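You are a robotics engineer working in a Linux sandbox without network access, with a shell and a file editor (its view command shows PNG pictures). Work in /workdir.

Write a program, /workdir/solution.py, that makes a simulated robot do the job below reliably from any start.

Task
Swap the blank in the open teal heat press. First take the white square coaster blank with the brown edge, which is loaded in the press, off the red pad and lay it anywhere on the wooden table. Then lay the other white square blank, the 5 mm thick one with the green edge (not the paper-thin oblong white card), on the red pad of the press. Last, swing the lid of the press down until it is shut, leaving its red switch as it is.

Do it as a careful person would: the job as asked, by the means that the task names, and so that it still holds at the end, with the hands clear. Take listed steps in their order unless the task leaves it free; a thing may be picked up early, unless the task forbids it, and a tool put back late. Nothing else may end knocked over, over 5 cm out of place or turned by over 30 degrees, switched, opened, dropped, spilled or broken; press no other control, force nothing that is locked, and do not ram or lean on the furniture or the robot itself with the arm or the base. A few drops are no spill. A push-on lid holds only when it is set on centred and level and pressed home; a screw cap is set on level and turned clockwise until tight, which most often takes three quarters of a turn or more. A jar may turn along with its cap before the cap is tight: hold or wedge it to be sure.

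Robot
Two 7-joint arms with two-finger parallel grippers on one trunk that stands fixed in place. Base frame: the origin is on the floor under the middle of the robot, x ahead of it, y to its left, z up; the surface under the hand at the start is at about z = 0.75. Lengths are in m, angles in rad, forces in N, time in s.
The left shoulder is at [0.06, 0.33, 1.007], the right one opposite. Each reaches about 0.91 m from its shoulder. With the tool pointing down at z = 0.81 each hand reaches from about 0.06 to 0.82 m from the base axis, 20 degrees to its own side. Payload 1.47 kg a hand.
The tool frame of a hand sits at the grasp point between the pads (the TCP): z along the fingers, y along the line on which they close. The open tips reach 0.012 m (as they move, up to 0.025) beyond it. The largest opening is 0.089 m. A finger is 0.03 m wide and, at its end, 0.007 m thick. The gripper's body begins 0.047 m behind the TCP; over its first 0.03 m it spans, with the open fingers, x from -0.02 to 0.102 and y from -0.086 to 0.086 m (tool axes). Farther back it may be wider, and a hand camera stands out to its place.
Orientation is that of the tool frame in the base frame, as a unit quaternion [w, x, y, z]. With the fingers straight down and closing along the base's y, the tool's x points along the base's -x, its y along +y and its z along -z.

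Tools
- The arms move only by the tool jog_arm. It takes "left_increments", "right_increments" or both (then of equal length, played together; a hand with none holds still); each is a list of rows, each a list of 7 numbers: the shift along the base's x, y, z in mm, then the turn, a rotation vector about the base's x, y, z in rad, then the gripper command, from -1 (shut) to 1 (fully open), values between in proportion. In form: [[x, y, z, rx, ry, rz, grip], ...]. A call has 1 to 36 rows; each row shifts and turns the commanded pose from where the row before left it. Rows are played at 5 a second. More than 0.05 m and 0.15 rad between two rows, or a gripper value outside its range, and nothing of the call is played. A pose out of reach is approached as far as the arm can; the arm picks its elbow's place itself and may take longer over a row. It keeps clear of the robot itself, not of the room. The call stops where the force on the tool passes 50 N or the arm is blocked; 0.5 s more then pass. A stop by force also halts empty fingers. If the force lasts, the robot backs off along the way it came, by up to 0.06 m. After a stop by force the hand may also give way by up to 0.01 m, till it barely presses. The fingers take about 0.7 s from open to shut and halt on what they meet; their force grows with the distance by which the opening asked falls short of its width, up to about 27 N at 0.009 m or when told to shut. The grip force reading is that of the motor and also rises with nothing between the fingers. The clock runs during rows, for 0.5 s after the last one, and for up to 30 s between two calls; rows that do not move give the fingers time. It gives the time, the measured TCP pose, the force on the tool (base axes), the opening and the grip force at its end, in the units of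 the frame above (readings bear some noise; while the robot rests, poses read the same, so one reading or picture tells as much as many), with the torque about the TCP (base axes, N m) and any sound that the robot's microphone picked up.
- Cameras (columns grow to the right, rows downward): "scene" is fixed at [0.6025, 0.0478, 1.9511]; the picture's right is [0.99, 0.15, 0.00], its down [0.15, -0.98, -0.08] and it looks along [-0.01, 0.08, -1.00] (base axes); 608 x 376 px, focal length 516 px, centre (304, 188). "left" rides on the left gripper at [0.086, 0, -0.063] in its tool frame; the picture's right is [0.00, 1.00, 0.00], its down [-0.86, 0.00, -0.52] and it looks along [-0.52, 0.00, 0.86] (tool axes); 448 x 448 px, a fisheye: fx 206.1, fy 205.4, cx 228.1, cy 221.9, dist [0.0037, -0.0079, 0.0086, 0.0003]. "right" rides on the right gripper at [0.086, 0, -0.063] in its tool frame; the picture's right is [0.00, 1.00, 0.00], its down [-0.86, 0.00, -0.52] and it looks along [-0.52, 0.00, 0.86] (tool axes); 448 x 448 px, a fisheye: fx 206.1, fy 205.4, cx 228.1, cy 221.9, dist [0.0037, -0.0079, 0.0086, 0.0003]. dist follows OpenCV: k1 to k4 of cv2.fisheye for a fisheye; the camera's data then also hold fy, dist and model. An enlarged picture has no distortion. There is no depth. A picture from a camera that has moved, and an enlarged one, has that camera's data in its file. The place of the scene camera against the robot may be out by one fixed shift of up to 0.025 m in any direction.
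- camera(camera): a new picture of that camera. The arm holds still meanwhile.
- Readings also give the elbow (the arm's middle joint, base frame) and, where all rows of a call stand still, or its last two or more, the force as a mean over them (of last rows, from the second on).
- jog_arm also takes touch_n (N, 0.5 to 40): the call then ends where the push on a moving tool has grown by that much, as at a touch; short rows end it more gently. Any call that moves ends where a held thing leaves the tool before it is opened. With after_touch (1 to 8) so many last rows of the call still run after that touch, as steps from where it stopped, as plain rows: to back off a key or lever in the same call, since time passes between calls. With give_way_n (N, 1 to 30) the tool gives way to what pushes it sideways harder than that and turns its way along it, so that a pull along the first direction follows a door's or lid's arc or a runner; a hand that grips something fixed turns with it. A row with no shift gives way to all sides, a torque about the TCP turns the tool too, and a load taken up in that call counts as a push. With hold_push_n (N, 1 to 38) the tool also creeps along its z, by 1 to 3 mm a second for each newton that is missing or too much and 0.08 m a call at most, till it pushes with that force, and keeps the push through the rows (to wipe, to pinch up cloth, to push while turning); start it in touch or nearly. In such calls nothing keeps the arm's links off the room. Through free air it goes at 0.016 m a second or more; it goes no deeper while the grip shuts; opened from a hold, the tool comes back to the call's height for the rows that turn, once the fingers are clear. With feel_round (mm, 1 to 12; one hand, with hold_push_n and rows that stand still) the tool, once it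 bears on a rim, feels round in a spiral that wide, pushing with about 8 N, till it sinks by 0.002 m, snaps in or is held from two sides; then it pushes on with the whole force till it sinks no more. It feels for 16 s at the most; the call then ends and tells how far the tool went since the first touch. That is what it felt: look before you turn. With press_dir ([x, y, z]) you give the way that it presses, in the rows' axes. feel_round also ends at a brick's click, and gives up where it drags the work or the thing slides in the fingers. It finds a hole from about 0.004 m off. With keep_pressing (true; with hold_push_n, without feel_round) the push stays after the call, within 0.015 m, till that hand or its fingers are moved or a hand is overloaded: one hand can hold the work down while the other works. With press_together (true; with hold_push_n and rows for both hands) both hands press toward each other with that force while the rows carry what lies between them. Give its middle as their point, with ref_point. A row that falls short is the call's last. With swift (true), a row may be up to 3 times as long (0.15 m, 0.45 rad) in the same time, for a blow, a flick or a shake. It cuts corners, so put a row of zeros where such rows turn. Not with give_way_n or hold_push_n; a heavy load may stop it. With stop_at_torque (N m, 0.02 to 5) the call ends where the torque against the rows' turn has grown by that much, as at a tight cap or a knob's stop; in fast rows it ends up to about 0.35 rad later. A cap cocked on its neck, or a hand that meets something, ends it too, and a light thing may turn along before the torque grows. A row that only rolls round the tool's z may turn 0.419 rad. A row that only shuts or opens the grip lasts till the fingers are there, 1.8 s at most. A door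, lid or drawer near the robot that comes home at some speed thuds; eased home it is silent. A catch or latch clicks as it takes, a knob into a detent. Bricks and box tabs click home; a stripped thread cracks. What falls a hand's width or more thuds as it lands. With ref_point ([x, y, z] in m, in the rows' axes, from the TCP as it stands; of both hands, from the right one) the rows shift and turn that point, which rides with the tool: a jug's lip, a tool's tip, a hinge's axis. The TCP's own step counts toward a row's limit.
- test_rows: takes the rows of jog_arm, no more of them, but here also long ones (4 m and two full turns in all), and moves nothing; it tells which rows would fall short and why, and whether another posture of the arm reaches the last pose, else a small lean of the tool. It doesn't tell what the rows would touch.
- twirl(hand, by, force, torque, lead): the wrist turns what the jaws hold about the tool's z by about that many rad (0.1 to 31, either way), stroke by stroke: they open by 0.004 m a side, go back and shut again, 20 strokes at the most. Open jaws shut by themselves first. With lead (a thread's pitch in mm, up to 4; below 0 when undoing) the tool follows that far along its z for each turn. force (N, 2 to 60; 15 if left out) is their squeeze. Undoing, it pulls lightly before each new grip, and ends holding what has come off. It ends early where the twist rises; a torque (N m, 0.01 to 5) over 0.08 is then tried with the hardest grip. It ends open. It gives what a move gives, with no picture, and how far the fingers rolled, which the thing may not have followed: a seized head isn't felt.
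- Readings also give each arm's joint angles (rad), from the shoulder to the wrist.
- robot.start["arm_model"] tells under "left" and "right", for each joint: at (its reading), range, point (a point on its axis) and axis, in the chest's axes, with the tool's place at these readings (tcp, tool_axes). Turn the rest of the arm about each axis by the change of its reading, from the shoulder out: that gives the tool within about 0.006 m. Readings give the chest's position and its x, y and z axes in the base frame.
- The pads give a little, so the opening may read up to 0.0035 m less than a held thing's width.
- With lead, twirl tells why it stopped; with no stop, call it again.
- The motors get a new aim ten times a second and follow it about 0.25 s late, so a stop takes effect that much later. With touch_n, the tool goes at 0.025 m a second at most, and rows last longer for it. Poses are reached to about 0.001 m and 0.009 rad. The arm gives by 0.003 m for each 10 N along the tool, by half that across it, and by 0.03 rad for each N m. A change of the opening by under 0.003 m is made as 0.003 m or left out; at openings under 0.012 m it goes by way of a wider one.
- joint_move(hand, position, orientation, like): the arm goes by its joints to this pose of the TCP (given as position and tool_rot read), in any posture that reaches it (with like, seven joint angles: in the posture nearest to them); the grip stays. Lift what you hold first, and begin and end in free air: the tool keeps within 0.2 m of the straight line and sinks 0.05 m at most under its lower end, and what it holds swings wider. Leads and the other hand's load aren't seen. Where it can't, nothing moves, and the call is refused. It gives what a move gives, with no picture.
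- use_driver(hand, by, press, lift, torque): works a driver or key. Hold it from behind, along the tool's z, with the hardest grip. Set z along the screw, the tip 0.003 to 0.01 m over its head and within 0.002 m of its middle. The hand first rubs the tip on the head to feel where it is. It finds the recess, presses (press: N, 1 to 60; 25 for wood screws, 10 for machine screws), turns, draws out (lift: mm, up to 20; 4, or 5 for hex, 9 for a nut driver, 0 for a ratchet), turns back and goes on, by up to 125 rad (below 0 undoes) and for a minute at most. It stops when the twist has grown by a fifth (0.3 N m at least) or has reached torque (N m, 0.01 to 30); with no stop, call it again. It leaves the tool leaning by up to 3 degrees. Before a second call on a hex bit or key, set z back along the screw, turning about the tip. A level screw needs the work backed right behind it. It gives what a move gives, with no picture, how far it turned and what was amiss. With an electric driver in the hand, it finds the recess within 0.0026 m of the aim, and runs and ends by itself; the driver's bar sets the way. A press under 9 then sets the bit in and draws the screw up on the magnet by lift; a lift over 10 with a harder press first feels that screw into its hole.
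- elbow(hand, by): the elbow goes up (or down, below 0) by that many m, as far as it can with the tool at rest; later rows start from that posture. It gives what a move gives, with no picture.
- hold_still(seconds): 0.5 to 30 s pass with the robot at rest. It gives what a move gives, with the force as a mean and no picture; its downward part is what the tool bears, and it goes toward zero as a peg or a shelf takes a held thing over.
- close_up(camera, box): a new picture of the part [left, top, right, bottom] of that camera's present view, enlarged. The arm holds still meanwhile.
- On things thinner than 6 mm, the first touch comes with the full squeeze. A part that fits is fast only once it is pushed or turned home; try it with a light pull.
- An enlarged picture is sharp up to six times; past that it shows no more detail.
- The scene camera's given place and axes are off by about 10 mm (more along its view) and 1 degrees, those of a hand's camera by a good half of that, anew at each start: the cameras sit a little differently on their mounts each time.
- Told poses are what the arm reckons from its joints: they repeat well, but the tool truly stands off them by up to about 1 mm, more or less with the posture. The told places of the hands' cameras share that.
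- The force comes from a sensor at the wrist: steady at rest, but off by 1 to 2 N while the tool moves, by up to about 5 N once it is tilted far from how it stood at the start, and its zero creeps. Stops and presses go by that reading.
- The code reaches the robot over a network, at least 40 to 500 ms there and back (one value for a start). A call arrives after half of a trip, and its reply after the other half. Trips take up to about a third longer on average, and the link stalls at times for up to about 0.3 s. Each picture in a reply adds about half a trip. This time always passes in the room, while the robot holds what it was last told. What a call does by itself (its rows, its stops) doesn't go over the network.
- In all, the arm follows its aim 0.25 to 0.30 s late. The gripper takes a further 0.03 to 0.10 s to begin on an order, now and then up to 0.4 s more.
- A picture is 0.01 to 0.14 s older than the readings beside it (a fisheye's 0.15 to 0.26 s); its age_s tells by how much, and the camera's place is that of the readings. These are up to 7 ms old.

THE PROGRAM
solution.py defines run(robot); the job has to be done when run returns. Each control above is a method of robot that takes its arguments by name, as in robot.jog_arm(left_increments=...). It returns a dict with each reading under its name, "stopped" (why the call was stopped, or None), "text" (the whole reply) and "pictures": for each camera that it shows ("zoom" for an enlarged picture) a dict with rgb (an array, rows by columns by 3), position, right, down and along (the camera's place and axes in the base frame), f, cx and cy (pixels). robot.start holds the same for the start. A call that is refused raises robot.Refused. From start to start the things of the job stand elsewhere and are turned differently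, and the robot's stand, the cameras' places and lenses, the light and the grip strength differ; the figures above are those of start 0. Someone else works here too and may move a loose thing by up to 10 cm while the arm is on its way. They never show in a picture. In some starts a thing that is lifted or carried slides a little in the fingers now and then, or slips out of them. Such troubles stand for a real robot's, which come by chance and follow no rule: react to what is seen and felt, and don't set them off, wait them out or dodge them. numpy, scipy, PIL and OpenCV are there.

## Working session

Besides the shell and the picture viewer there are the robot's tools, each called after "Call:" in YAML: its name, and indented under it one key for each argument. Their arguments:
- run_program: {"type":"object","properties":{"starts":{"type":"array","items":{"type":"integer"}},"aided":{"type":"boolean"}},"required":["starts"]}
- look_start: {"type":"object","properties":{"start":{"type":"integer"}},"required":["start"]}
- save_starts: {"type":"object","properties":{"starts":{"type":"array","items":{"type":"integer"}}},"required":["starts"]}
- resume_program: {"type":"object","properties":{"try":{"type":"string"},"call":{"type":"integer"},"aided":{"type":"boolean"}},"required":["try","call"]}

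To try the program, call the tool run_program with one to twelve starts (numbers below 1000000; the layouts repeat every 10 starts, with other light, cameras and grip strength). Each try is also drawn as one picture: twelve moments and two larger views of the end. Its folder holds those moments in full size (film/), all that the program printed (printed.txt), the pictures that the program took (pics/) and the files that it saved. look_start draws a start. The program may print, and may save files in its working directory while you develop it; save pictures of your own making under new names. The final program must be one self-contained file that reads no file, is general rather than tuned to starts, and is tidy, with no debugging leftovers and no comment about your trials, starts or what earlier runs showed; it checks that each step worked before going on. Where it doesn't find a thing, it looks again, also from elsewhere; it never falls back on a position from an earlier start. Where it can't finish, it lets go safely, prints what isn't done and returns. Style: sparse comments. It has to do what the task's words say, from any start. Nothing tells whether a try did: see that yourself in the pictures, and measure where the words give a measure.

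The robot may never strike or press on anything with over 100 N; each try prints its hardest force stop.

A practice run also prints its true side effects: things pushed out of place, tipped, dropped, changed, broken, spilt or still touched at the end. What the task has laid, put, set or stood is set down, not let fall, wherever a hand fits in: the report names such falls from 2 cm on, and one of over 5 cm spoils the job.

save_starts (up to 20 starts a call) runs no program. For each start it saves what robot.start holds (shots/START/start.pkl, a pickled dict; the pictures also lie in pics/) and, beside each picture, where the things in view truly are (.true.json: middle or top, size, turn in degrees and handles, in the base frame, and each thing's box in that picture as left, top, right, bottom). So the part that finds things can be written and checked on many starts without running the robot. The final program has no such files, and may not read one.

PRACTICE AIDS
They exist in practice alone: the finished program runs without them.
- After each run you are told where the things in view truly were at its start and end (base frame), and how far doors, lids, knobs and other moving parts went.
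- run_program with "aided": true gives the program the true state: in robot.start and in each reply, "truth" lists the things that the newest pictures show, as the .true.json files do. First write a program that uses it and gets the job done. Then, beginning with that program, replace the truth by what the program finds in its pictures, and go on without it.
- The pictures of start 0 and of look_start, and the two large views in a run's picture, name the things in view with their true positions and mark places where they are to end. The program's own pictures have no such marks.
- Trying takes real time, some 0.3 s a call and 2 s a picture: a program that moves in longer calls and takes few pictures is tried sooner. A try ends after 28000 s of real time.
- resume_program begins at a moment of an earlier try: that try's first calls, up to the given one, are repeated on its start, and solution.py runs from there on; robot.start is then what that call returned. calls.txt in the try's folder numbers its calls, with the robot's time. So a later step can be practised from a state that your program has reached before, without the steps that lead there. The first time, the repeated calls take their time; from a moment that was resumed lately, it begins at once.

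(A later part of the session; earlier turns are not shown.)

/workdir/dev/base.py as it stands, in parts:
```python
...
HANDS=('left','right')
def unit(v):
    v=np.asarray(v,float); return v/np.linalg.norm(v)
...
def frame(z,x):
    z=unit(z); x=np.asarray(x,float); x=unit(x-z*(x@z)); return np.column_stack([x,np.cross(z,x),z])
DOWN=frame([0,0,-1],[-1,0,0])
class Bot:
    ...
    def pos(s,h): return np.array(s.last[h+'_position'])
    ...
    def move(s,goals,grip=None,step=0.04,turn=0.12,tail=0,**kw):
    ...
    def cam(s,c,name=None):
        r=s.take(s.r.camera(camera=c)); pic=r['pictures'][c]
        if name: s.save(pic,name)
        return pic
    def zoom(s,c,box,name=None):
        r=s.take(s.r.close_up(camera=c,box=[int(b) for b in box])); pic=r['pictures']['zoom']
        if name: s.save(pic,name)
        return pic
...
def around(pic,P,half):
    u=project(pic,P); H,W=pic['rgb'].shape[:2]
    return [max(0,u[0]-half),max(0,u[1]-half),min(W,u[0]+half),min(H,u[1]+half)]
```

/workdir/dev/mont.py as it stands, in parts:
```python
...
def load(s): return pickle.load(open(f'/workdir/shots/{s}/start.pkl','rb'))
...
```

Call:
run_program:
  starts: [0]
  aided: true

```text
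start 0: the program ran to its end; ended at 14 s after 12 calls; force stops 0; side effects: none; picture: runs/002_start0/film.png
truly, at the start (base frame, m): brown edged coaster blank middle [0.736, 0.213, 0.802], turned -176.0 degrees; craft table top [0.636, 0.512, 0.75], turned -176.0 degrees; green edged coaster blank middle [0.329, -0.025, 0.752], turned 143.0 degrees; heat press pad top [0.736, 0.213, 0.799], turned -176.0 degrees; heat press lid middle [0.837, 0.221, 0.93], turned to 79.9 degrees (shut -1.0, open 80.0)
truly, at the end (base frame, m): brown edged coaster blank middle [0.736, 0.213, 0.802], turned -176.0 degrees; green edged coaster blank middle [0.329, -0.025, 0.752], turned 143.0 degrees; heat press pad top [0.736, 0.213, 0.799], turned -176.0 degrees; heat press lid middle [0.837, 0.221, 0.93], turned to 79.9 degrees (shut -1.0, open 80.0); heat press platen middle [0.815, 0.219, 0.935], turned to -0.0 degrees (shut -2.0, open 2.0); heat press switch middle [0.633, 0.146, 0.798], slid to 0.0 (shut 0.0, open 0.016); heat press middle [0.741, 0.214, 0.795], turned -176.0 degrees; flower transfer sheet middle [0.704, 0.035, 0.75], turned -72.0 degrees; sponge middle [0.616, -0.277, 0.766]; flower transfer sheet middle [0.809, 0.038, 0.75], turned -99.0 degrees; brush water glass middle [0.752, -0.076, 0.8], turned -176.0 degrees; colored pencil middle [0.779, 0.46, 0.82], turned 180.0 degrees; colored pencil middle [0.779, 0.467, 0.82], turned -176.0 degrees; colored pencil middle [0.778, 0.474, 0.82], turned -171.0 degrees; pen pot middle [0.762, 0.466, 0.799], turned -176.0 degrees; paint box middle [0.975, 0.291, 1.228], turned -86.0 degrees
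truly, parts that move: heat press lid turns from -1 (shut) to 80 (open) degrees: 79.9 at the start, 79.9 to 79.9 on the way, 79.9 at the end; heat press switch slides from 0 (shut) to 16 (open) mm: 0 at the start, 0 to 0 on the way, 0 at the end; heat press platen turns from -2 (shut) to 2 (open) degrees: -0 at the start, -0 to -0 on the way, -0 at the end
[{'name': 'brown edged coaster blank', 'centre': [0.736, 0.213, 0.802], 'size': [0.09, 0.09, 0.005], 'yaw': -176.0, 'tilt': 0, 'foot_top_z': [0.8, 0.805]}, {'name': 'craft table', 'top': [0.636, 0.512, 0.75], 'size': [0.78, 1.8], 'yaw': -176.0}, {'name': 'green edged coaster blank', 'centre': [0.329, -0.025, 0.752], 'size': [0.09, 0.09, 0.005], 'yaw': 143.0, 'tilt': 0, 'foot_top_z': [0.75, 0.755]}, {'name': 'heat press pad', 'top': [0.736, 0.213, 0.799], 'size': [0.15, 0.16], 'yaw': -176.0}, {'name': 'heat press lid', 'centre': [0.837, 0.221, 0.93], 'handles': [[0.812, 0.219, 1.072]], 'moves': 'turns', 'axis': [-0.07, 1.0, 0.0], 'pivot': [0.85, 0.222, 0.824], 'now': 79.9, 'shut_open': [-1.0, 80.0]}]
{'position': array([0.6025, 0.0478, 1.9511]), 'right': array([0.988 , 0.1545, 0.    ]), 'down': array([ 0.154 , -0.9847, -0.0809]), 'along': array([-0.0125,  0.08  , -0.9967]), 'f': 1213.8, 'cx': 139.5, 'cy': 239.7, 'age_s': 0.096, 'rgb': (376, 608, 3)}
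t=2.4 right pos [ 0.4502 -0.1004  0.9994] err 0.7mm 0.000 F [-0.2 -0.2  0.2] open 0.0888 gf 0.0 stop None
t=2.4 left pos [0.4005 0.3004 1.0999] err 0.6mm 0.003 F [-0.2  0.2  0. ] open 0.0888 gf 0.2 stop None
t: 2.4
left_position: [0.4005, 0.3004, 1.0999]
left_tool_rot: [0.0, -0.001, 1.0, 0.001]
left_force: [-0.2, 0.2, 0.0]
left_torque: [-0.03, -0.03, 0.01]
left_opening: 0.0888
left_grasp_force: 0.2
left_joint angles: [0.997, -0.614, -0.634, 2.079, -0.349, 1.58, -2.686]
left_elbow: [0.013, 0.4601, 1.2707]
right_position: [0.4502, -0.1004, 0.9994]
right_tool_rot: [0.0, 0.0, 1.0, 0.0]
right_force: [-0.2, -0.2, 0.2]
right_torque: [0.04, -0.04, 0.0]
right_opening: 0.0888
right_grasp_force: 0.0
right_joint angles: [0.639, -0.075, -0.105, 2.032, -0.009, 1.187, -2.602]
right_elbow: [0.0871, -0.316, 1.3031]
left joints allow a turn about the tool's z of: [1.396, -6.283]
right joints allow a turn about the tool's z of: [5.585, -0.349]
chest position: [-0.0, -0.0001, 1.007]
chest axes: [[1.0, 0.0, 0.0], [0.0, 1.0, 0.0], [0.0, 0.0, 1.0]] []
t=5.8 left pos [0.6208 0.1606 1.0203] err 1.0mm 0.004 F [-0.9 -0.6 -1.6] open 0.0888 gf 0.0 stop None
t=9.8 right pos [ 0.451  -0.1007  0.9994] err 0.0mm 0.157 F [ 0.4 -0.1  0.4] open 0.0888 gf 0.0 stop None
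t=11.7 right pos [ 0.4502 -0.0999  0.9993] err 0.0mm 0.000 F [0.2 0.2 0.2] open 0.0445 gf 0.1 stop None
t=13.6 right pos [ 0.4502 -0.0999  0.9993] err 0.0mm 0.000 F [-0.3  0.1  0.3] open 0.0 gf 20.0 stop None
```

```bash
cd /workdir; ls runs/002_start0 runs/002_start0/pics; cat runs/002_start0/calls.txt | cut -c1-200; cat > dev/sheet.py <<'E'
import sys,pickle,cv2,numpy as np
# sheet.py out cols scale files...
out,cols,sc=sys.argv[1],int(sys.argv[2]),float(sys.argv[3])
ims=[]
for f in sys.argv[4:]:
    im=pickle.load(open(f,'rb'))[0]['rgb'][:,:,::-1] if f.endswith('pkl') else cv2.imread(f)
    ims.append(cv2.resize(im,None,fx=sc,fy=sc,interpolation=cv2.INTER_AREA if sc<1 else cv2.INTER_CUBIC))
H=max(i.shape[0] for i in ims);W=max(i.shape[1] for i in ims)
S=np.zeros((H*((len(ims)+cols-1)//cols),W*cols,3),np.uint8)
for k,i in enumerate(ims): S[k//cols*H:k//cols*H+i.shape[0],k%cols*W:k%cols*W+i.shape[1]]=i
cv2.imwrite(out,S)
E
cd runs/002_start0; python3 ../../dev/sheet.py /workdir/dev/v.png 3 1 press_top.pkl g_side_open.pkl g_a.pkl g_b.pkl g_c.pkl g_d.pkl
```

```text
runs/002_start0:
calls.txt
film
film.png
g_a.pkl
g_b.pkl
g_c.pkl
g_d.pkl
g_side_open.pkl
l1.pkl
pics
press_top.pkl
printed.txt
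solution.py

runs/002_start0/pics:
000_left.json
000_left.png
000_right.json
000_right.png
000_scene.json
000_scene.png
001_zoom.json
001_zoom.png
005_left.json
005_left.png
006_zoom.json
006_zoom.png
008_zoom.json
008_zoom.png
011_zoom.json
011_zoom.png
013_zoom.json
013_zoom.png
014_zoom.json
014_zoom.png
1 0.1 s close_up
2 2.4 s jog_arm
3 5.8 s jog_arm
4 5.9 s camera
5 6.0 s close_up
6 9.8 s jog_arm
7 9.8 s close_up
8 11.7 s jog_arm
9 11.8 s close_up
10 13.6 s jog_arm
11 13.7 s close_up
12 13.9 s close_up
```

View /workdir/dev/v.png

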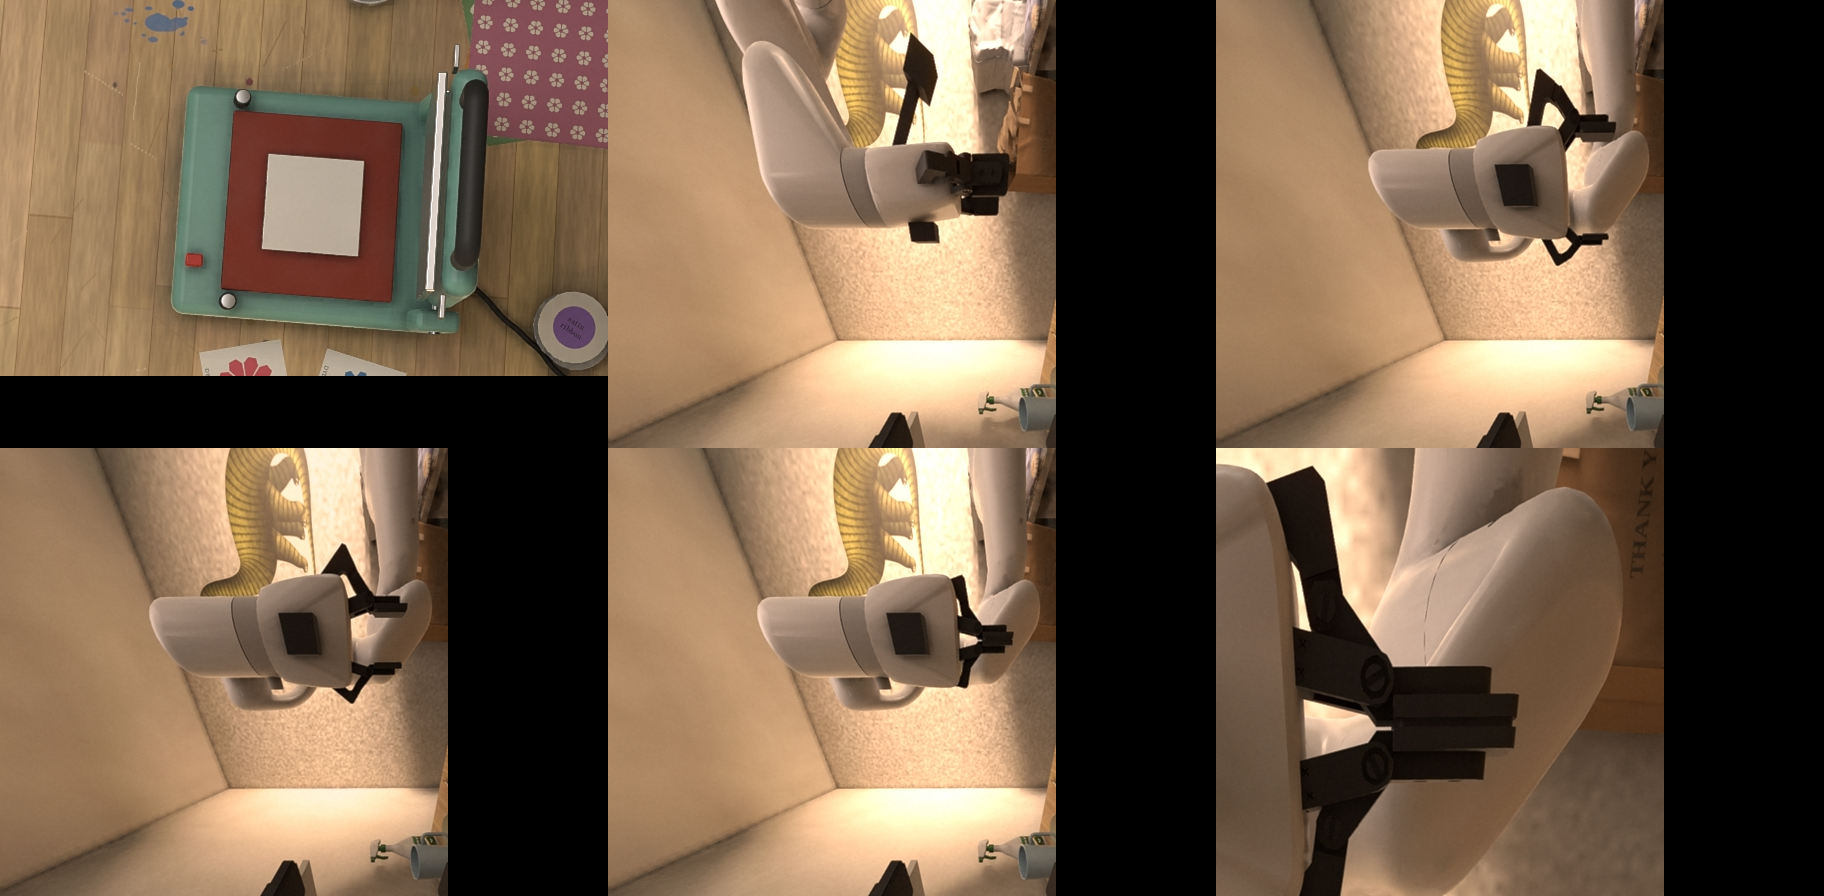

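```bash
cd /workdir; cat >> dev/base.py <<'E'
def tip_len(o):
    y=0.035465-(0.0888-o)/2
    return 0.012+np.sqrt(0.055**2-y*y)-0.042039
def gcmd(o): return float(np.clip(2*o/0.0888-1,-1,1))
CAM_P=np.array([0.086,0,-0.063])
def look_pose(campos,target,down=(0,0,-1)):
    a=unit(np.asarray(target)-campos); d=np.asarray(down,float); d=unit(d-a*(a@d)); r=np.cross(d,a)
    C=np.column_stack([r,d,a]); T=np.column_stack([[0,1,0],[-0.855,0,-0.519],[-0.519,0,0.855]])
    R=Rot.from_matrix(C@T.T).as_matrix(); return np.asarray(campos)-R@CAM_P,R
E
cat > dev/e2.py <<'E'
def run(robot):
    b=Bot(robot)
    pad=np.array(b.truth['heat press pad']['top'])
    g=b.truth['green edged coaster blank']; c=np.array(g['centre']); yaw=np.radians(g['yaw'])
    b.move({'right':([0.42,-0.2,1.1],DOWN)})
    for k,off in enumerate([(-0.33,0,0.15),(-0.28,0.16,0.15),(-0.25,0,0.30)]):
        p=pad+off
        b.move({'left':(p+[0.086,0,-0.063],DOWN)})
        pic=b.cam('left',f'v{k}')
        b.zoom('left',around(pic,pad+[0,0,0.05],85),f'z{k}')
    b.move({'left':([0.35,0.35,1.1],DOWN)})
    # corner grasp
    a=yaw+np.pi/4
    a=(a+np.pi/4)%(np.pi/2)-np.pi/4
    u=np.array([np.cos(a),np.sin(a),0])
    R=frame([0,0,-1],-u)
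    p=c-u*(0.0636-0.023)
    b.move({'right':([p[0],p[1],0.79],R)},grip={'right':gcmd(0.084)})
    b.move({'right':([p[0],p[1],0.755],R)},touch_n=4,step=0.004)
    z=b.pos('right')[2]
    print('touch z',z,'tip',z-tip_len(b.last['right_opening']))
    b.move({'right':([p[0],p[1],0.751+tip_len(0.074)],R)})
    b.cam('right','c0')
    for o in (0.079,0.075,0.071,0.066):
        b.move({'right':(None,None)},grip={'right':gcmd(o)},tail=2)
    b.cam('right','c1')
    b.move({'right':([p[0],p[1],0.785],R)})
    b.cam('right','c2')
    print(b.truth['green edged coaster blank'])
E
cat dev/base.py dev/e2.py > solution.py
```

```text
(no output)
```

Call:
run_program:
  starts: [2]
  aided: true

```text
start 2: the program ran to its end; ended at 25 s after 22 calls; force stops 0; side effects: none; picture: runs/003_start2/film.png
truly, at the start (base frame, m): brown edged coaster blank middle [0.742, 0.125, 0.802], turned 180.0 degrees; craft table top [0.668, 0.43, 0.75], turned 180.0 degrees; green edged coaster blank middle [0.513, -0.114, 0.752], turned -162.0 degrees; heat press pad top [0.742, 0.125, 0.799], turned 180.0 degrees; heat press lid middle [0.844, 0.124, 0.93], turned to 79.9 degrees (shut -1.0, open 80.0)
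truly, at the end (base frame, m): brown edged coaster blank middle [0.742, 0.125, 0.802], turned 180.0 degrees; craft table top [0.668, 0.43, 0.75], turned 180.0 degrees; green edged coaster blank middle [0.519, -0.116, 0.752], turned -162.0 degrees; heat press pad top [0.742, 0.125, 0.799], turned 180.0 degrees; heat press lid middle [0.844, 0.124, 0.93], turned to 79.9 degrees (shut -1.0, open 80.0); heat press switch middle [0.635, 0.066, 0.798], slid to 0.0 (shut 0.0, open 0.016); flower transfer sheet middle [0.696, -0.05, 0.75], turned -76.0 degrees; brush water glass middle [0.735, -0.165, 0.8], turned 180.0 degrees; sponge middle [0.583, -0.354, 0.766]; flower transfer sheet middle [0.801, -0.056, 0.75], turned -103.0 degrees; heat press middle [0.747, 0.125, 0.795], turned 180.0 degrees; art brush middle [0.713, -0.355, 0.755], turned -95.0 degrees; glue stick middle [0.61, 0.506, 0.798], turned 180.0 degrees; water jug middle [0.868, -0.246, 0.82], turned -150.0 degrees; heat press platen middle [0.822, 0.124, 0.935], turned to -0.0 degrees (shut -2.0, open 2.0)
truly, parts that move: heat press lid turns from -1 (shut) to 80 (open) degrees: 79.9 at the start, 79.9 to 79.9 on the way, 79.9 at the end; heat press switch slides from 0 (shut) to 16 (open) mm: 0 at the start, 0 to 0 on the way, 0 at the end; heat press platen turns from -2 (shut) to 2 (open) degrees: -0 at the start, -0 to -0 on the way, -0 at the end
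t=1.6 right pos [ 0.4196 -0.1998  1.1003] err 0.5mm 0.002 F [-0.3  0.4  0.2] open 0.0888 gf 0.1 stop None
t=4.7 left pos [0.4983 0.1254 0.8866] err 0.8mm 0.003 F [-0.1 -0.3  0.4] open 0.0888 gf 0.1 stop None
t=6.7 left pos [0.548  0.2838 0.8861] err 1.2mm 0.003 F [-0.3 -0.4  0. ] open 0.0888 gf 0.0 stop None
t=8.9 left pos [0.5775 0.1259 1.036 ] err 1.0mm 0.005 F [-0.1 -0.2  0.1] open 0.0888 gf 0.0 stop None
t=12.5 left pos [0.3508 0.3489 1.0996] err 1.4mm 0.004 F [ 0.1 -0.2 -0.1] open 0.0888 gf 0.1 stop None
t=15.0 right pos [ 0.4775 -0.0963  0.7898] err 1.0mm 0.005 F [ 0.3 -0.2  0.4] open 0.0839 gf 0.1 stop None
t=17.2 right pos [ 0.4765 -0.0954  0.7644] err 9.4mm 0.004 F [0.2 0.3 0.9] open 0.0839 gf 0.1 stop stopped in row 8 (right hand): the force on the tool changed by as much as was asked; the commanded pose now lies on the row's line, as far along as the tool got
touch z 0.7644 tip 0.7504502539960503
t=18.1 right pos [ 0.4763 -0.0955  0.7679] err 0.6mm 0.004 F [0.1 0.1 0. ] open 0.0839 gf 0.1 stop None
t=19.5 right pos [ 0.4772 -0.0956  0.7686] err 0.0mm 0.000 F [-0.1 -0.1  0. ] open 0.0789 gf 0.0 stop None
t=20.7 right pos [ 0.4771 -0.0957  0.7686] err 0.0mm 0.000 F [-0.2 -0.2  0.1] open 0.0747 gf 0.1 stop None
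t=22.2 right pos [ 0.4772 -0.0952  0.7689] err 0.0mm 0.000 F [0.5 0.3 2.7] open 0.0708 gf 0.3 stop None
t=23.7 right pos [ 0.4773 -0.0957  0.7702] err 0.0mm 0.000 F [ 0.  -0.3  1.2] open 0.066 gf 0.1 stop stopped in row 3 (right hand): the held thing left the tool; the commanded pose is now the measured one
t=24.7 right pos [ 0.4765 -0.0954  0.7845] err 0.6mm 0.002 F [-0.1 -0.2 -0.2] open 0.0655 gf 0.0 stop None
{'name': 'green edged coaster blank', 'centre': [0.519, -0.116, 0.752], 'size': [0.09, 0.09, 0.005], 'yaw': -162.0, 'tilt': 0, 'foot_top_z': [0.75, 0.755]}
```

```bash
cd /workdir/runs/003_start2; python3 ../../dev/sheet.py /workdir/dev/v.png 3 1.2 z0.pkl z1.pkl z2.pkl v2.pkl c0.pkl c1.pkl
```

```text
(no output)
```

View /workdir/dev/v.png

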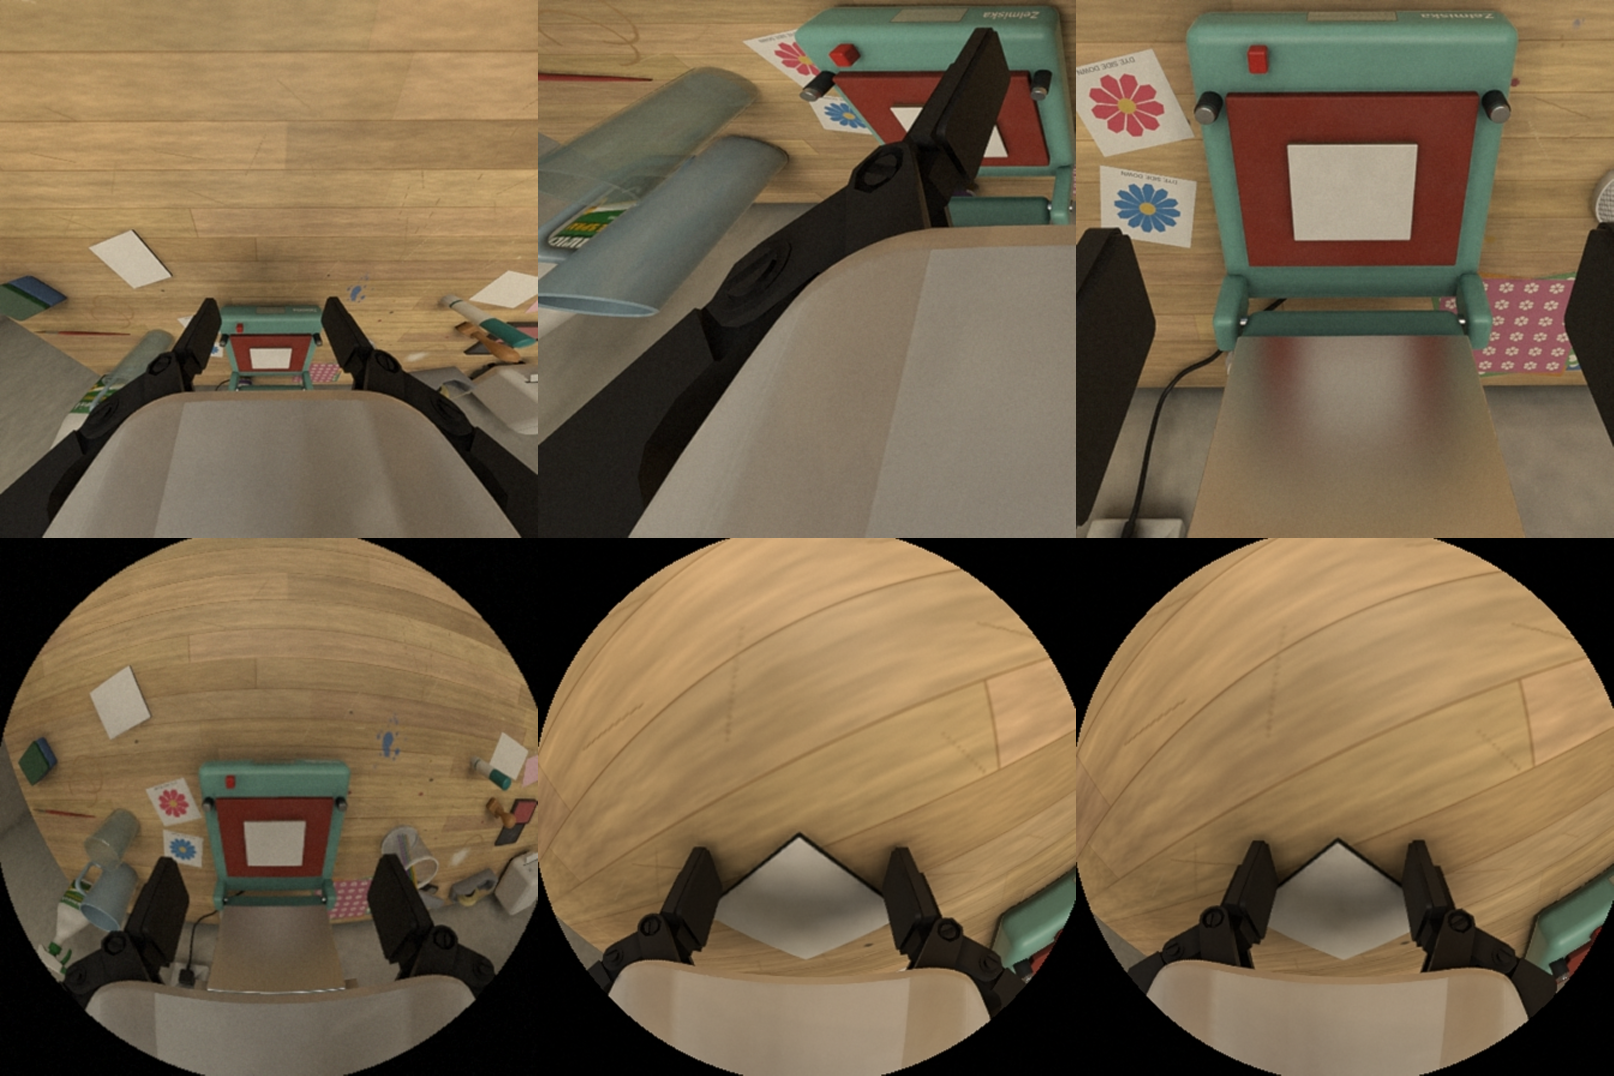

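```bash
cd /workdir; cat >> dev/base.py <<'E'
SIDE={'left':1,'right':-1}
UP=np.array([0,0,1.0])
def heading(a): return np.array([np.cos(a),np.sin(a),0.0])
def squeeze_pose(h,c,A,e,toe,gap,height):
    s=SIDE[h]; f=heading(A); out=s*heading(A+np.pi/2)
    fa=heading(A-s*toe); x=s*heading(A-s*toe+np.pi/2)
    R=frame(np.cos(e)*fa-np.sin(e)*UP,x)
    low=-R[:,1]*np.sign(R[2,1]) if abs(R[2,1])>1e-3 else np.zeros(3)
    corner=-0.015*R[:,0]+0.007*low+tip_len(0)*R[:,2]
    return np.asarray(c)+out*(0.045+gap)+UP*height-corner,R
def rows_to(b,goals,n=1):
    a={}
    for h,(p,R) in goals.items():
        dp=np.asarray(p)-b.pos(h); dr=Rot.from_matrix(R@b.R(h).T).as_rotvec()
        a[h+'_increments']=[[*map(float,dp*1000/n),*map(float,dr/n),b.grip[h]]]*n
    return a
E
cat > dev/e3.py <<'E'
def run(robot):
    b=Bot(robot)
    pad=np.array(b.truth['heat press pad']['top'])
    g=b.truth['green edged coaster blank']; c=np.array(g['centre']); c[2]=0.75
    A=(np.radians(g['yaw'])+np.pi/4)%(np.pi/2)-np.pi/4
    b.move({'right':([0.42,-0.25,1.1],DOWN)})
    b.move({'left':(pad+[-0.24,0,0.03],DOWN)})
    pic=b.cam('left')
    b.zoom('left',around(pic,pad+[-0.05,0,0.0],42),'z0')
    b.move({'left':([0.42,0.25,1.1],DOWN)})
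    e=np.radians(50); toe=np.radians(4)
    P=lambda c,gap,hh,A=A:{h:squeeze_pose(h,c,A,e,toe,gap,hh) for h in HANDS}
    b.grip={h:-1.0 for h in HANDS}
    print(robot.test_rows(**rows_to(b,P(c,0.1,0.15)))['text'])
    r=b.move(P(c,0.1,0.15)); print(r['text'])
    for gap in (0.02,0.0,-0.01):
        print(gap,robot.test_rows(**rows_to(b,P(c,gap,0.0)))['text'])
    for q,AA in [((0.736,0.213),4),((0.787,0.175),6),((0.794,0.145),4),((0.766,0.063),-6),((0.734,-0.063),-6),((0.782,0.067),-3)]:
        print(q,robot.test_rows(**rows_to(b,P([q[0],q[1],0.8],0,0.0,np.radians(AA))))['text'])
    b.move(P(c,0.012,0.012))
    b.cam('scene','s0')
    G=P(c,0.012,-0.006); dz={}
    for h in HANDS:
        b.move({h:G[h]},touch_n=3,step=0.003)
        dz[h]=b.pos(h)[2]-P(c,0.012,0)[h][0][2]; print('touch',h,dz[h])
    Q=lambda c,gap,hh:{h:(p+UP*dz[h],R) for h,(p,R) in P(c,gap,hh).items()}
    b.move(Q(c,0.012,0.001))
    for gap in (0.002,0,-0.001,-0.002,-0.003):
        b.move(Q(c,gap,0.001),tail=2)
    b.cam('left','l0')
    b.move(Q(c,-0.003,0.02),step=0.005,tail=2)
    b.cam('left','l1'); print(b.truth['green edged coaster blank'])
    b.move(Q(c,-0.003,0.06),step=0.01,tail=2)
    robot.hold_still(seconds=5)
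    b.cam('left','l2'); print(b.truth['green edged coaster blank'])
    b.cam('scene','s1')
    b.move(Q(c,-0.003,0.001),step=0.01,tail=2)
    b.move(Q(c,0.01,0.001),step=0.01,tail=2)
    b.move(Q(c,0.02,0.1))
    b.cam('left','l3'); print(b.truth['green edged coaster blank'])
E
cat dev/base.py dev/e3.py > solution.py
```

```text
(no output)
```

Call:
run_program:
  starts: [2]
  aided: true

```text
start 2: the program ran to its end; ended at 44 s after 37 calls; force stops 0; side effects: none; picture: runs/004_start2/film.png
truly, at the start (base frame, m): brown edged coaster blank middle [0.742, 0.125, 0.802], turned 180.0 degrees; craft table top [0.668, 0.43, 0.75], turned 180.0 degrees; green edged coaster blank middle [0.513, -0.114, 0.752], turned -162.0 degrees; heat press pad top [0.742, 0.125, 0.799], turned 180.0 degrees; heat press lid middle [0.844, 0.124, 0.93], turned to 79.9 degrees (shut -1.0, open 80.0)
truly, at the end (base frame, m): brown edged coaster blank middle [0.742, 0.125, 0.802], turned 180.0 degrees; craft table top [0.668, 0.43, 0.75], turned 180.0 degrees; green edged coaster blank middle [0.477, -0.146, 0.752], turned -162.0 degrees; heat press pad top [0.742, 0.125, 0.799], turned 180.0 degrees; heat press lid middle [0.844, 0.124, 0.93], turned to 79.9 degrees (shut -1.0, open 80.0); heat press switch middle [0.635, 0.066, 0.798], slid to 0.0 (shut 0.0, open 0.016); flower transfer sheet middle [0.696, -0.05, 0.75], turned -76.0 degrees; sponge middle [0.583, -0.354, 0.766]; brush water glass middle [0.735, -0.165, 0.8], turned 180.0 degrees; flower transfer sheet middle [0.801, -0.056, 0.75], turned -103.0 degrees; heat press middle [0.747, 0.125, 0.795], turned 180.0 degrees; art brush middle [0.713, -0.355, 0.755], turned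 -95.0 degrees; heat press platen middle [0.822, 0.124, 0.935], turned to -0.0 degrees (shut -2.0, open 2.0); water jug middle [0.868, -0.246, 0.82], turned -150.0 degrees
truly, parts that move: heat press lid turns from -1 (shut) to 80 (open) degrees: 79.9 at the start, 79.9 to 79.9 on the way, 79.9 at the end; heat press switch slides from 0 (shut) to 16 (open) mm: 0 at the start, 0 to 0 on the way, 0 at the end; heat press platen turns from -2 (shut) to 2 (open) degrees: -0 at the start, -0 to -0 on the way, -0 at the end
 2.9] open 0.0 gf 16.8 stop None
t=29.4 right pos [ 0.4936 -0.2601  0.9983] err 88.9mm 0.922 F [-0.4  0.   0.2] open 0.0 gf 19.5 stop None
t=30.3 left pos [ 0.4825 -0.0492  0.7716] err 10.4mm 0.002 F [-0.4  1.4  3.1] open 0.0 gf 16.8 stop None
t=30.3 right pos [ 0.4936 -0.2601  0.9984] err 90.5mm 0.922 F [-0.4 -0.2  0.3] open 0.0 gf 18.5 stop None
t=31.1 left pos [ 0.4828 -0.0512  0.7714] err 9.4mm 0.002 F [-0.6  1.3  2.9] open 0.0 gf 16.6 stop None
t=31.1 right pos [ 0.4936 -0.2601  0.9983] err 91.3mm 0.922 F [-0.3 -0.2  0.1] open 0.0 gf 18.7 stop None
t=32.0 left pos [ 0.4832 -0.052   0.7716] err 9.5mm 0.002 F [-0.7  1.2  3. ] open 0.0 gf 16.8 stop None
t=32.0 right pos [ 0.4936 -0.2601  0.9983] err 92.1mm 0.922 F [-0.5 -0.3  0.3] open 0.0 gf 18.7 stop None
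t=32.8 left pos [ 0.4834 -0.0526  0.7717] err 9.9mm 0.002 F [-0.8  1.4  3. ] open 0.0 gf 16.6 stop None
t=32.8 right pos [ 0.4936 -0.2601  0.9983] err 92.9mm 0.922 F [-0.4 -0.2  0.4] open 0.0 gf 18.8 stop None
t=33.8 left pos [ 0.4836 -0.054   0.7717] err 21.5mm 0.002 F [-0.1 -0.2  0.7] open 0.0 gf 16.7 stop None
t=33.8 right pos [ 0.4936 -0.2601  0.9983] err 95.0mm 0.922 F [-0.4 -0.3  0.3] open 0.0 gf 18.9 stop None
{'name': 'green edged coaster blank', 'centre': [0.513, -0.114, 0.752], 'size': [0.09, 0.09, 0.005], 'yaw': -162.0, 'tilt': 0, 'foot_top_z': [0.75, 0.755]}
t=34.9 left pos [ 0.4836 -0.0548  0.7769] err 55.1mm 0.002 F [0.1 0.  0. ] open 0.0 gf 17.4 stop None
t=34.9 right pos [ 0.4935 -0.2602  0.9971] err 111.3mm 0.922 F [-0.5 -0.6  0.4] open 0.0 gf 18.6 stop None
{'name': 'green edged coaster blank', 'centre': [0.513, -0.114, 0.752], 'size': [0.09, 0.09, 0.005], 'yaw': -162.0, 'tilt': 0, 'foot_top_z': [0.75, 0.755]}
t=41.7 left pos [ 0.4836 -0.0549  0.7768] err 8.8mm 0.002 F [ 0.2 -0.1  0. ] open 0.0 gf 16.9 stop None
t=41.7 right pos [ 0.4936 -0.26    0.9963] err 92.9mm 0.922 F [-0.5 -0.6  0.4] open 0.0 gf 18.7 stop None
t=42.6 left pos [ 0.4839 -0.0549  0.7758] err 6.4mm 0.002 F [-0.1 -0.1  0.3] open 0.0 gf 17.1 stop None
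t=42.6 right pos [ 0.4935 -0.26    0.9963] err 82.7mm 0.922 F [-0.6 -0.2  0.4] open 0.0 gf 18.6 stop None
t=43.4 left pos [ 0.4835 -0.0522  0.7876] err 84.9mm 0.002 F [ 0.1 -0.2 -0.1] open 0.0 gf 16.8 stop None
t=43.4 right pos [ 0.4935 -0.26    0.9963] err 126.8mm 0.922 F [-0.7 -0.2  0.4] open 0.0 gf 19.4 stop None
{'name': 'green edged coaster blank', 'centre': [0.505, -0.122, 0.753], 'size': [0.09, 0.09, 0.005], 'yaw': -162.0, 'tilt': 0, 'foot_top_z': [0.75, 0.755]}
```

```bash
cd /workdir/runs/004_start2; head -c 7000 printed.txt | cut -c1-420 | grep -v -e torque -e chest -e _force
```

```text
t=1.8 right pos [ 0.4191 -0.2497  1.0996] err 1.0mm 0.000 F [ 0.1 -0.2  0. ] open 0.0888 gf 0.1 stop None
t=6.0 left pos [0.5015 0.1255 0.8294] err 0.8mm 0.000 F [ 0.  -0.1  0.1] open 0.0888 gf 0.1 stop None
t=8.8 left pos [0.4204 0.2499 1.0997] err 0.5mm 0.003 F [-0.3  0.   0. ] open 0.0888 gf 0.0 stop None
right hand would fall short: row 1 (row 1: joint 7 at its end (1 is at the shoulder); short by 0.101 m and 0.925 rad; another posture of the arm reaches the last pose)
t=12.3 left pos [0.4406 0.1239 0.9955] err 114.8mm 0.609 F [ 0.  -0.1  0. ] open 0.0 gf 16.8 stop None
t=12.3 right pos [ 0.4932 -0.2617  1.004 ] err 101.5mm 0.923 F [-0.3 -0.1  0. ] open 0.0 gf 18.8 stop None
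t: 12.3
left_position: [0.4406, 0.1239, 0.9955]
left_tool_rot: [0.133, 0.36, 0.908, 0.169]
left_opening: 0.0
left_joint angles: [0.66, -0.262, 0.016, 2.307, -0.483, 0.986, -2.974]
left_elbow: [0.04, 0.3451, 1.3038]
right_position: [0.4932, -0.2617, 1.004]
right_tool_rot: [0.176, -0.483, 0.849, -0.12]
right_opening: 0.0
right_joint angles: [1.981, -1.595, -0.918, 2.351, -1.543, 1.915, -3.06]
right_elbow: [0.2149, -0.5831, 1.0318]
right hand out of reach, approached as far as the arm can: row 10 (row 10: joint 7 at its end (1 is at the shoulder); short by 0.009 m and 0.087 rad)
left joints allow a turn about the tool's z of: [0.0, -6.283]
right joints allow a turn about the tool's z of: [6.109, 0.0]
0.02 right hand would fall short: row 1 (row 1: joint 7 at its end (1 is at the shoulder); short by 0.243 m and 0.925 rad; another posture of the arm reaches the last pose)
0.0 right hand would fall short: row 1 (row 1: joint 7 at its end (1 is at the shoulder); short by 0.248 m and 0.925 rad; another posture of the arm reaches the last pose)
-0.01 right hand would fall short: row 1 (row 1: joint 7 at its end (1 is at the shoulder); short by 0.252 m and 0.925 rad; another posture of the arm reaches the last pose)
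(0.736, 0.213) left hand would fall short: row 1 (row 1: joint 7 at its end (1 is at the shoulder); short by 0.147 m and 0.332 rad; another posture of the arm reaches the last pose)
right hand would fall short: row 1 (row 1: joint 7 at its end (1 is at the shoulder); short by 0.314 m and 0.436 rad; another posture of the arm reaches the last pose)
(0.787, 0.175) left hand would fall short: row 1 (row 1: joint 7 at its end (1 is at the shoulder); short by 0.156 m and 0.332 rad; another posture of the arm reaches the last pose)
right hand would fall short: row 1 (row 1: joint 7 at its end (1 is at the shoulder); short by 0.501 m and 0.716 rad; another posture of the arm reaches the last pose)
(0.794, 0.145) left hand would fall short: row 1 (row 1: joint 7 at its end (1 is at the shoulder); short by 0.16 m and 0.332 rad; another posture of the arm reaches the last pose)
right hand would fall short: row 1 (row 1: joint 7 at its end (1 is at the shoulder); short by 0.483 m and 0.698 rad; another posture of the arm reaches the last pose)
(0.766, 0.063) left hand would fall short: row 1 (row 1: joint 7 at its end (1 is at the shoulder); short by 0.159 m and 0.436 rad; another posture of the arm reaches the last pose)
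right hand would fall short: row 1 (row 1: joint 7 at its end (1 is at the shoulder); short by 0.404 m and 0.559 rad; another posture of the arm reaches the last pose)
(0.734, -0.063) left hand would fall short: row 1 (row 1: joint 7 at its end (1 is at the shoulder); short by 0.117 m and 0.314 rad; another posture of the arm reaches the last pose)
right hand would fall short: row 1 (row 1: joint 7 at its end (1 is at the shoulder); short by 0.318 m and 0.559 rad; another posture of the arm reaches the last pose)
(0.782, 0.067) left hand would fall short: row 1 (row 1: joint 7 at its end (1 is at the shoulder); short by 0.159 m and 0.401 rad; another posture of the arm reaches the last pose)
right hand would fall short: row 1 (row 1: joint 7 at its end (1 is at the shoulder); short by 0.421 m and 0.611 rad; another posture of the arm reaches the last pose)
t=15.0 left pos [0.446  0.1024 0.9693] err 240.3mm 0.533 F [-0.1  0.   0.1] open 0.0 gf 16.9 stop None
t=15.0 right pos [ 0.4938 -0.2608  1.0002] err 230.2mm 0.922 F [-0.3 -0.3  0.2] open 0.0 gf 18.9 stop None
t=26.1 left pos [ 0.4811 -0.0462  0.7715] err 4.7mm 0.009 F [-0.3  0.   1.1] open 0.0 gf 17.0 stop stopped in row 36 (left hand): the force on the tool changed by as much as was asked; the commanded pose now lies on the row's line, as far along as the tool got
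touch left -0.0015610624171678023
t=27.0 right pos [ 0.494  -0.2596  0.9982] err 244.8mm 0.921 F [-0.5  0.1  0.2] open 0.0 gf 18.4 stop None
touch right 0.2251389375828322
t=28.6 left pos [ 0.4819 -0.0468  0.7719] err 1.1mm 0.008 F [-0.4  0.7  2.6] open 0.0 gf 17.2 stop None
t=28.6 right pos [ 0.4936 -0.2601  0.9983] err 81.2mm 0.922 F [-0.4 -0.3  0.3] open 0.0 gf 19.0 stop None
t=29.4 left pos [ 0.4818 -0.0474  0.7718] err 10.3mm 0.009 F [0.  1.6 2.9] open 0.0 gf 16.8 stop None
t=29.4 right pos [ 0.4936 -0.2601  0.9983] err 88.9mm 0.922 F [-0.4  0.   0.2] open 0.0 gf 19.5 stop None
t=30.3 left pos [ 0.4825 -0.0492  0.7716] err 10.4mm 0.002 F [-0.4  1.4  3.1] open 0.0 gf 16.8 stop None
t=30.3 right pos [ 0.4936 -0.2601  0.9984] err 90.5mm 0.922 F [-0.4 -0.2  0.3] open 0.0 gf 18.5 stop None
t=31.1 left pos [ 0.4828 -0.0512  0.7714] err 9.4mm 0.002 F [-0.6  1.3  2.9] open 0.0 gf 16.6 stop None
t=31.1 right pos [ 0.4936 -0.2601  0.9983] err 91.3mm 0.922 F [-0.3 -0.2  0.1] open 0.0 gf 18.7 stop None
t=32.0 left pos [ 0.4832 -0.052   0.7716] err 9.5mm 0.002 F [-0.7  1.2  3. ] open 0.0 gf 16.8 stop None
t=32.0 right pos [ 0.4936 -0.2601  0.9983] err 92.1mm 0.922 F [-0.5 -0.3  0.3] open 0.0 gf 18.7 stop None
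t=32.8 left pos [ 0.4834 -0.0526  0.7717] err 9.9mm 0.002 F [-0.8  1.4  3. ] open 0.0 gf 16.6 stop None
t=32.8 right pos [ 0.4936 -0.2601  0.9983] err 92.9mm 0.922 F [-0.4 -0.2  0.4] open 0.0 gf 18.8 stop None
t=33.8 left pos [ 0.4836 -0.054   0.7717] err 21.5mm 0.002 F [-0.1 -0.2  0.7] open 0.0 gf 16.7 stop None
t=33.8 right pos [ 0.4936 -0.2601  0.9983] err 95.0mm 0.922 F [-0.4 -0.3  0.3] open 0.0 gf 18.9 stop None
{'name': 'green edged coaster blank', 'centre': [0.513, -0.114, 0.752], 'size': [0.09, 0.09, 0.005], 'yaw': -162.0, 'tilt': 0, 'foot_top_z': [0.75, 0.755]}
t=34.9 left pos [ 0.4836 -0.0548  0.7769] err 55.1mm 0.002 F [0.1 0.  0. ] open 0.0 gf 17.4 stop None
t=34.9 right pos [ 0.4935 -0.2602  0.9971] err 111.3mm 0.922 F [-0.5 -0.6  0.4] open 0.0 gf 18.6 stop None
{'name': 'green edged coaster blank', 'centre': [0.513, -0.114, 0.752], 'size': [0.09, 0.09, 0.005], 'yaw': -162.0, 'tilt': 0, 'foot_top_z': [0.75, 0.755]}
t=41.7 left pos [ 0.4836 -0.0549  0.7768] err 8.8mm 0.002 F [ 0.2 -0.1  0.
```

```bash
cd /workdir; cat > dev/kin.py <<'E'
class Arm:
    def __init__(s,m,chest):
        s.at=np.array(m['at']); s.lim=np.array(m['range']); s.pt=np.array(m['point'])+chest
        s.ax=np.array([unit(a) for a in m['axis']]); s.tcp=np.array(m['tcp'])+chest
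        s.R0=Rot.from_matrix(np.array(m['tool_axes']).T).as_matrix()
    def fk(s,q):
        R=np.eye(3); t=np.zeros(3); P=[];A=[]
        for Rj,p,a in zip(Rot.from_rotvec(s.ax*(np.asarray(q)-s.at)[:,None]).as_matrix(),s.pt,s.ax):
            P.append(R@p+t); A.append(R@a)
            t=t+R@(p-Rj@p); R=R@Rj
        return R@s.tcp+t,R@s.R0,np.array(P),np.array(A)
    def ik(s,p,R,q0,it=80,margin=0.03,pull=None):
        q=np.array(q0,float)
        for i in range(it):
            t,Rt,P,A=s.fk(q)
            e=np.r_[p-t,0.3*Rot.from_matrix(R@Rt.T).as_rotvec()]
            if np.linalg.norm(e)<2e-4 and (pull is None or i>20): break
            J=np.vstack([np.cross(A,t-P).T,0.3*A.T])
            Ji=J.T@np.linalg.inv(J@J.T+(1e-5+0.02*e@e)*np.eye(6))
            dq=Ji@e
            if pull is not None and i<=20: dq+=(np.eye(7)-Ji@J)@(pull-q)*0.3
            q=np.clip(q+dq*min(1,0.3/np.abs(dq).max()),s.lim[:,0]+margin,s.lim[:,1]-margin)
        return q,np.linalg.norm(e)
E
cat > dev/t1.py <<'E'
exec(open('/workdir/dev/base.py').read()); exec(open('/workdir/dev/kin.py').read())
d=pickle.load(open('/workdir/shots/2/start.pkl','rb'))
arms={h:Arm(d['arm_model'][h],np.array(d['chest position'])) for h in HANDS}
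print(arms['right'].fk([1.981, -1.595, -0.918, 2.351, -1.543, 1.915, -3.06])[0], arms['left'].fk([0.66, -0.262, 0.016, 2.307, -0.483, 0.986, -2.974])[0])
for h in HANDS:
    print(arms[h].fk([0,0,0,0,0,0,0])[2])
seed={'left':[0.3,-0.6,0,1.2,0,0.8,1.5],'right':[0.5,0.6,0,1.2,0,0.8,1.5]}
for q,AA in [((0.736,0.213),4),((0.787,0.175),6),((0.794,0.145),4),((0.766,0.063),-6),((0.734,-0.063),-6),((0.782,0.067),-3),((0.55,0.1),0)]:
  for h in HANDS:
    out=[]
    for toe in (4,15):
      best=None
      for e in range(90,30,-2):
        p,R=squeeze_pose(h,[q[0],q[1],0.8],np.radians(AA),np.radians(e),np.radians(toe),0,0)
        qq,err=arms[h].ik(p,R,seed[h])
        if err<5e-4: best=(e,qq.round(2)); break
      out.append(best)
    print(q,h,out)
E
python3 dev/t1.py; cd runs/004_start2;  python3 ../../dev/sheet.py /workdir/dev/v.png 1 2 z0.pkl
```

```text
[ 0.4931 -0.2619  1.0043] [0.4402 0.123  0.9962]
[[ 0.0599  0.3301  1.007 ]
 [ 0.0599  0.3301  1.007 ]
 [ 0.0599  0.3301  1.3   ]
 [ 0.1125  0.3301  1.3   ]
 [ 0.0349  0.3301  1.6425]
 [ 0.0349  0.3301  1.6425]
 [-0.041   0.3301  1.7396]]
[[ 0.0599 -0.3299  1.007 ]
 [ 0.0599 -0.3299  1.007 ]
 [ 0.0599 -0.3299  1.3   ]
 [ 0.1124 -0.3299  1.3   ]
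 [ 0.0349 -0.3298  1.6425]
 [ 0.0349 -0.3298  1.6425]
 [-0.0411 -0.3299  1.7395]]
(0.736, 0.213) left [(90, array([ 0.17,  0.88, -0.13,  1.16,  0.12,  1.11,  1.6 ])), (90, array([ 0.2 ,  0.9 , -0.2 ,  1.13,  0.17,  1.13,  1.38]))]
(0.736, 0.213) right [(58, array([ 0.75,  1.35, -0.25,  0.51, -0.09,  0.82,  2.22])), (60, array([ 0.69,  1.33, -0.13,  0.53, -0.06,  0.79,  1.96]))]
(0.787, 0.175) left [(86, array([ 0.16,  1.16, -0.07,  0.66,  0.05,  1.25,  1.72])), (86, array([ 0.17,  1.2 , -0.13,  0.59,  0.13,  1.28,  1.51]))]
(0.787, 0.175) right [(52, array([ 0.66,  1.4 , -0.27,  0.48, -0.07,  0.68,  2.14])), (52, array([ 0.62,  1.31, -0.14,  0.65, -0.04,  0.53,  1.86]))]
(0.794, 0.145) left [(84, array([ 0.18,  1.24, -0.03,  0.53,  0.01,  1.27,  1.74])), (82, array([ 0.21,  1.14, -0.1 ,  0.72,  0.1 ,  1.15,  1.51]))]
(0.794, 0.145) right [(56, array([ 0.62,  1.39, -0.24,  0.45, -0.06,  0.77,  2.1 ])), (56, array([ 0.58,  1.3 , -0.13,  0.64, -0.03,  0.63,  1.83]))]
(0.766, 0.063) left [(84, array([ 0.28,  1.27,  0.04,  0.46, -0.05,  1.3 ,  1.69])), (82, array([ 0.29,  1.16, -0.02,  0.69,  0.04,  1.16,  1.47]))]
(0.766, 0.063) right [(74, array([ 0.54,  1.2 , -0.17,  0.65,  0.02,  1.05,  2.09])), (74, array([ 0.51,  1.17, -0.11,  0.71,  0.02,  1.  ,  1.88]))]
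(0.734, -0.063) left [(80, array([ 0.4 ,  1.25,  0.24,  0.54, -0.3 ,  1.21,  1.94])), (80, array([ 0.42,  1.28,  0.17,  0.47, -0.19,  1.22,  1.71]))]
(0.734, -0.063) right [(90, array([ 0.36,  1.01, -0.12,  0.92,  0.11,  1.22,  1.86])), (90, array([ 0.34,  1.03, -0.09,  0.88,  0.08,  1.23,  1.68]))]
(0.782, 0.067) left [(80, array([ 0.26,  1.16,  0.05,  0.7 , -0.08,  1.11,  1.75])), (80, array([ 0.28,  1.18, -0.02,  0.65,  0.03,  1.14,  1.52]))]
(0.782, 0.067) right [(70, array([ 0.53,  1.24, -0.17,  0.61,  0.01,  0.98,  2.05])), (70, array([ 0.49,  1.21, -0.1 ,  0.68,  0.01,  0.92,  1.83]))]
(0.55, 0.1) left [(90, array([ 0.17,  0.36,  0.18,  2.02, -0.09,  0.77,  1.9 ])), (90, array([ 0.25,  0.36,  0.09,  2.01, -0.05,  0.77,  1.67]))]
(0.55, 0.1) right [(90, array([ 0.7 ,  0.64, -0.07,  1.56,  0.05,  0.94,  2.12])), (90, array([ 0.67,  0.65, -0.03,  1.55,  0.03,  0.94,  1.94]))]
```

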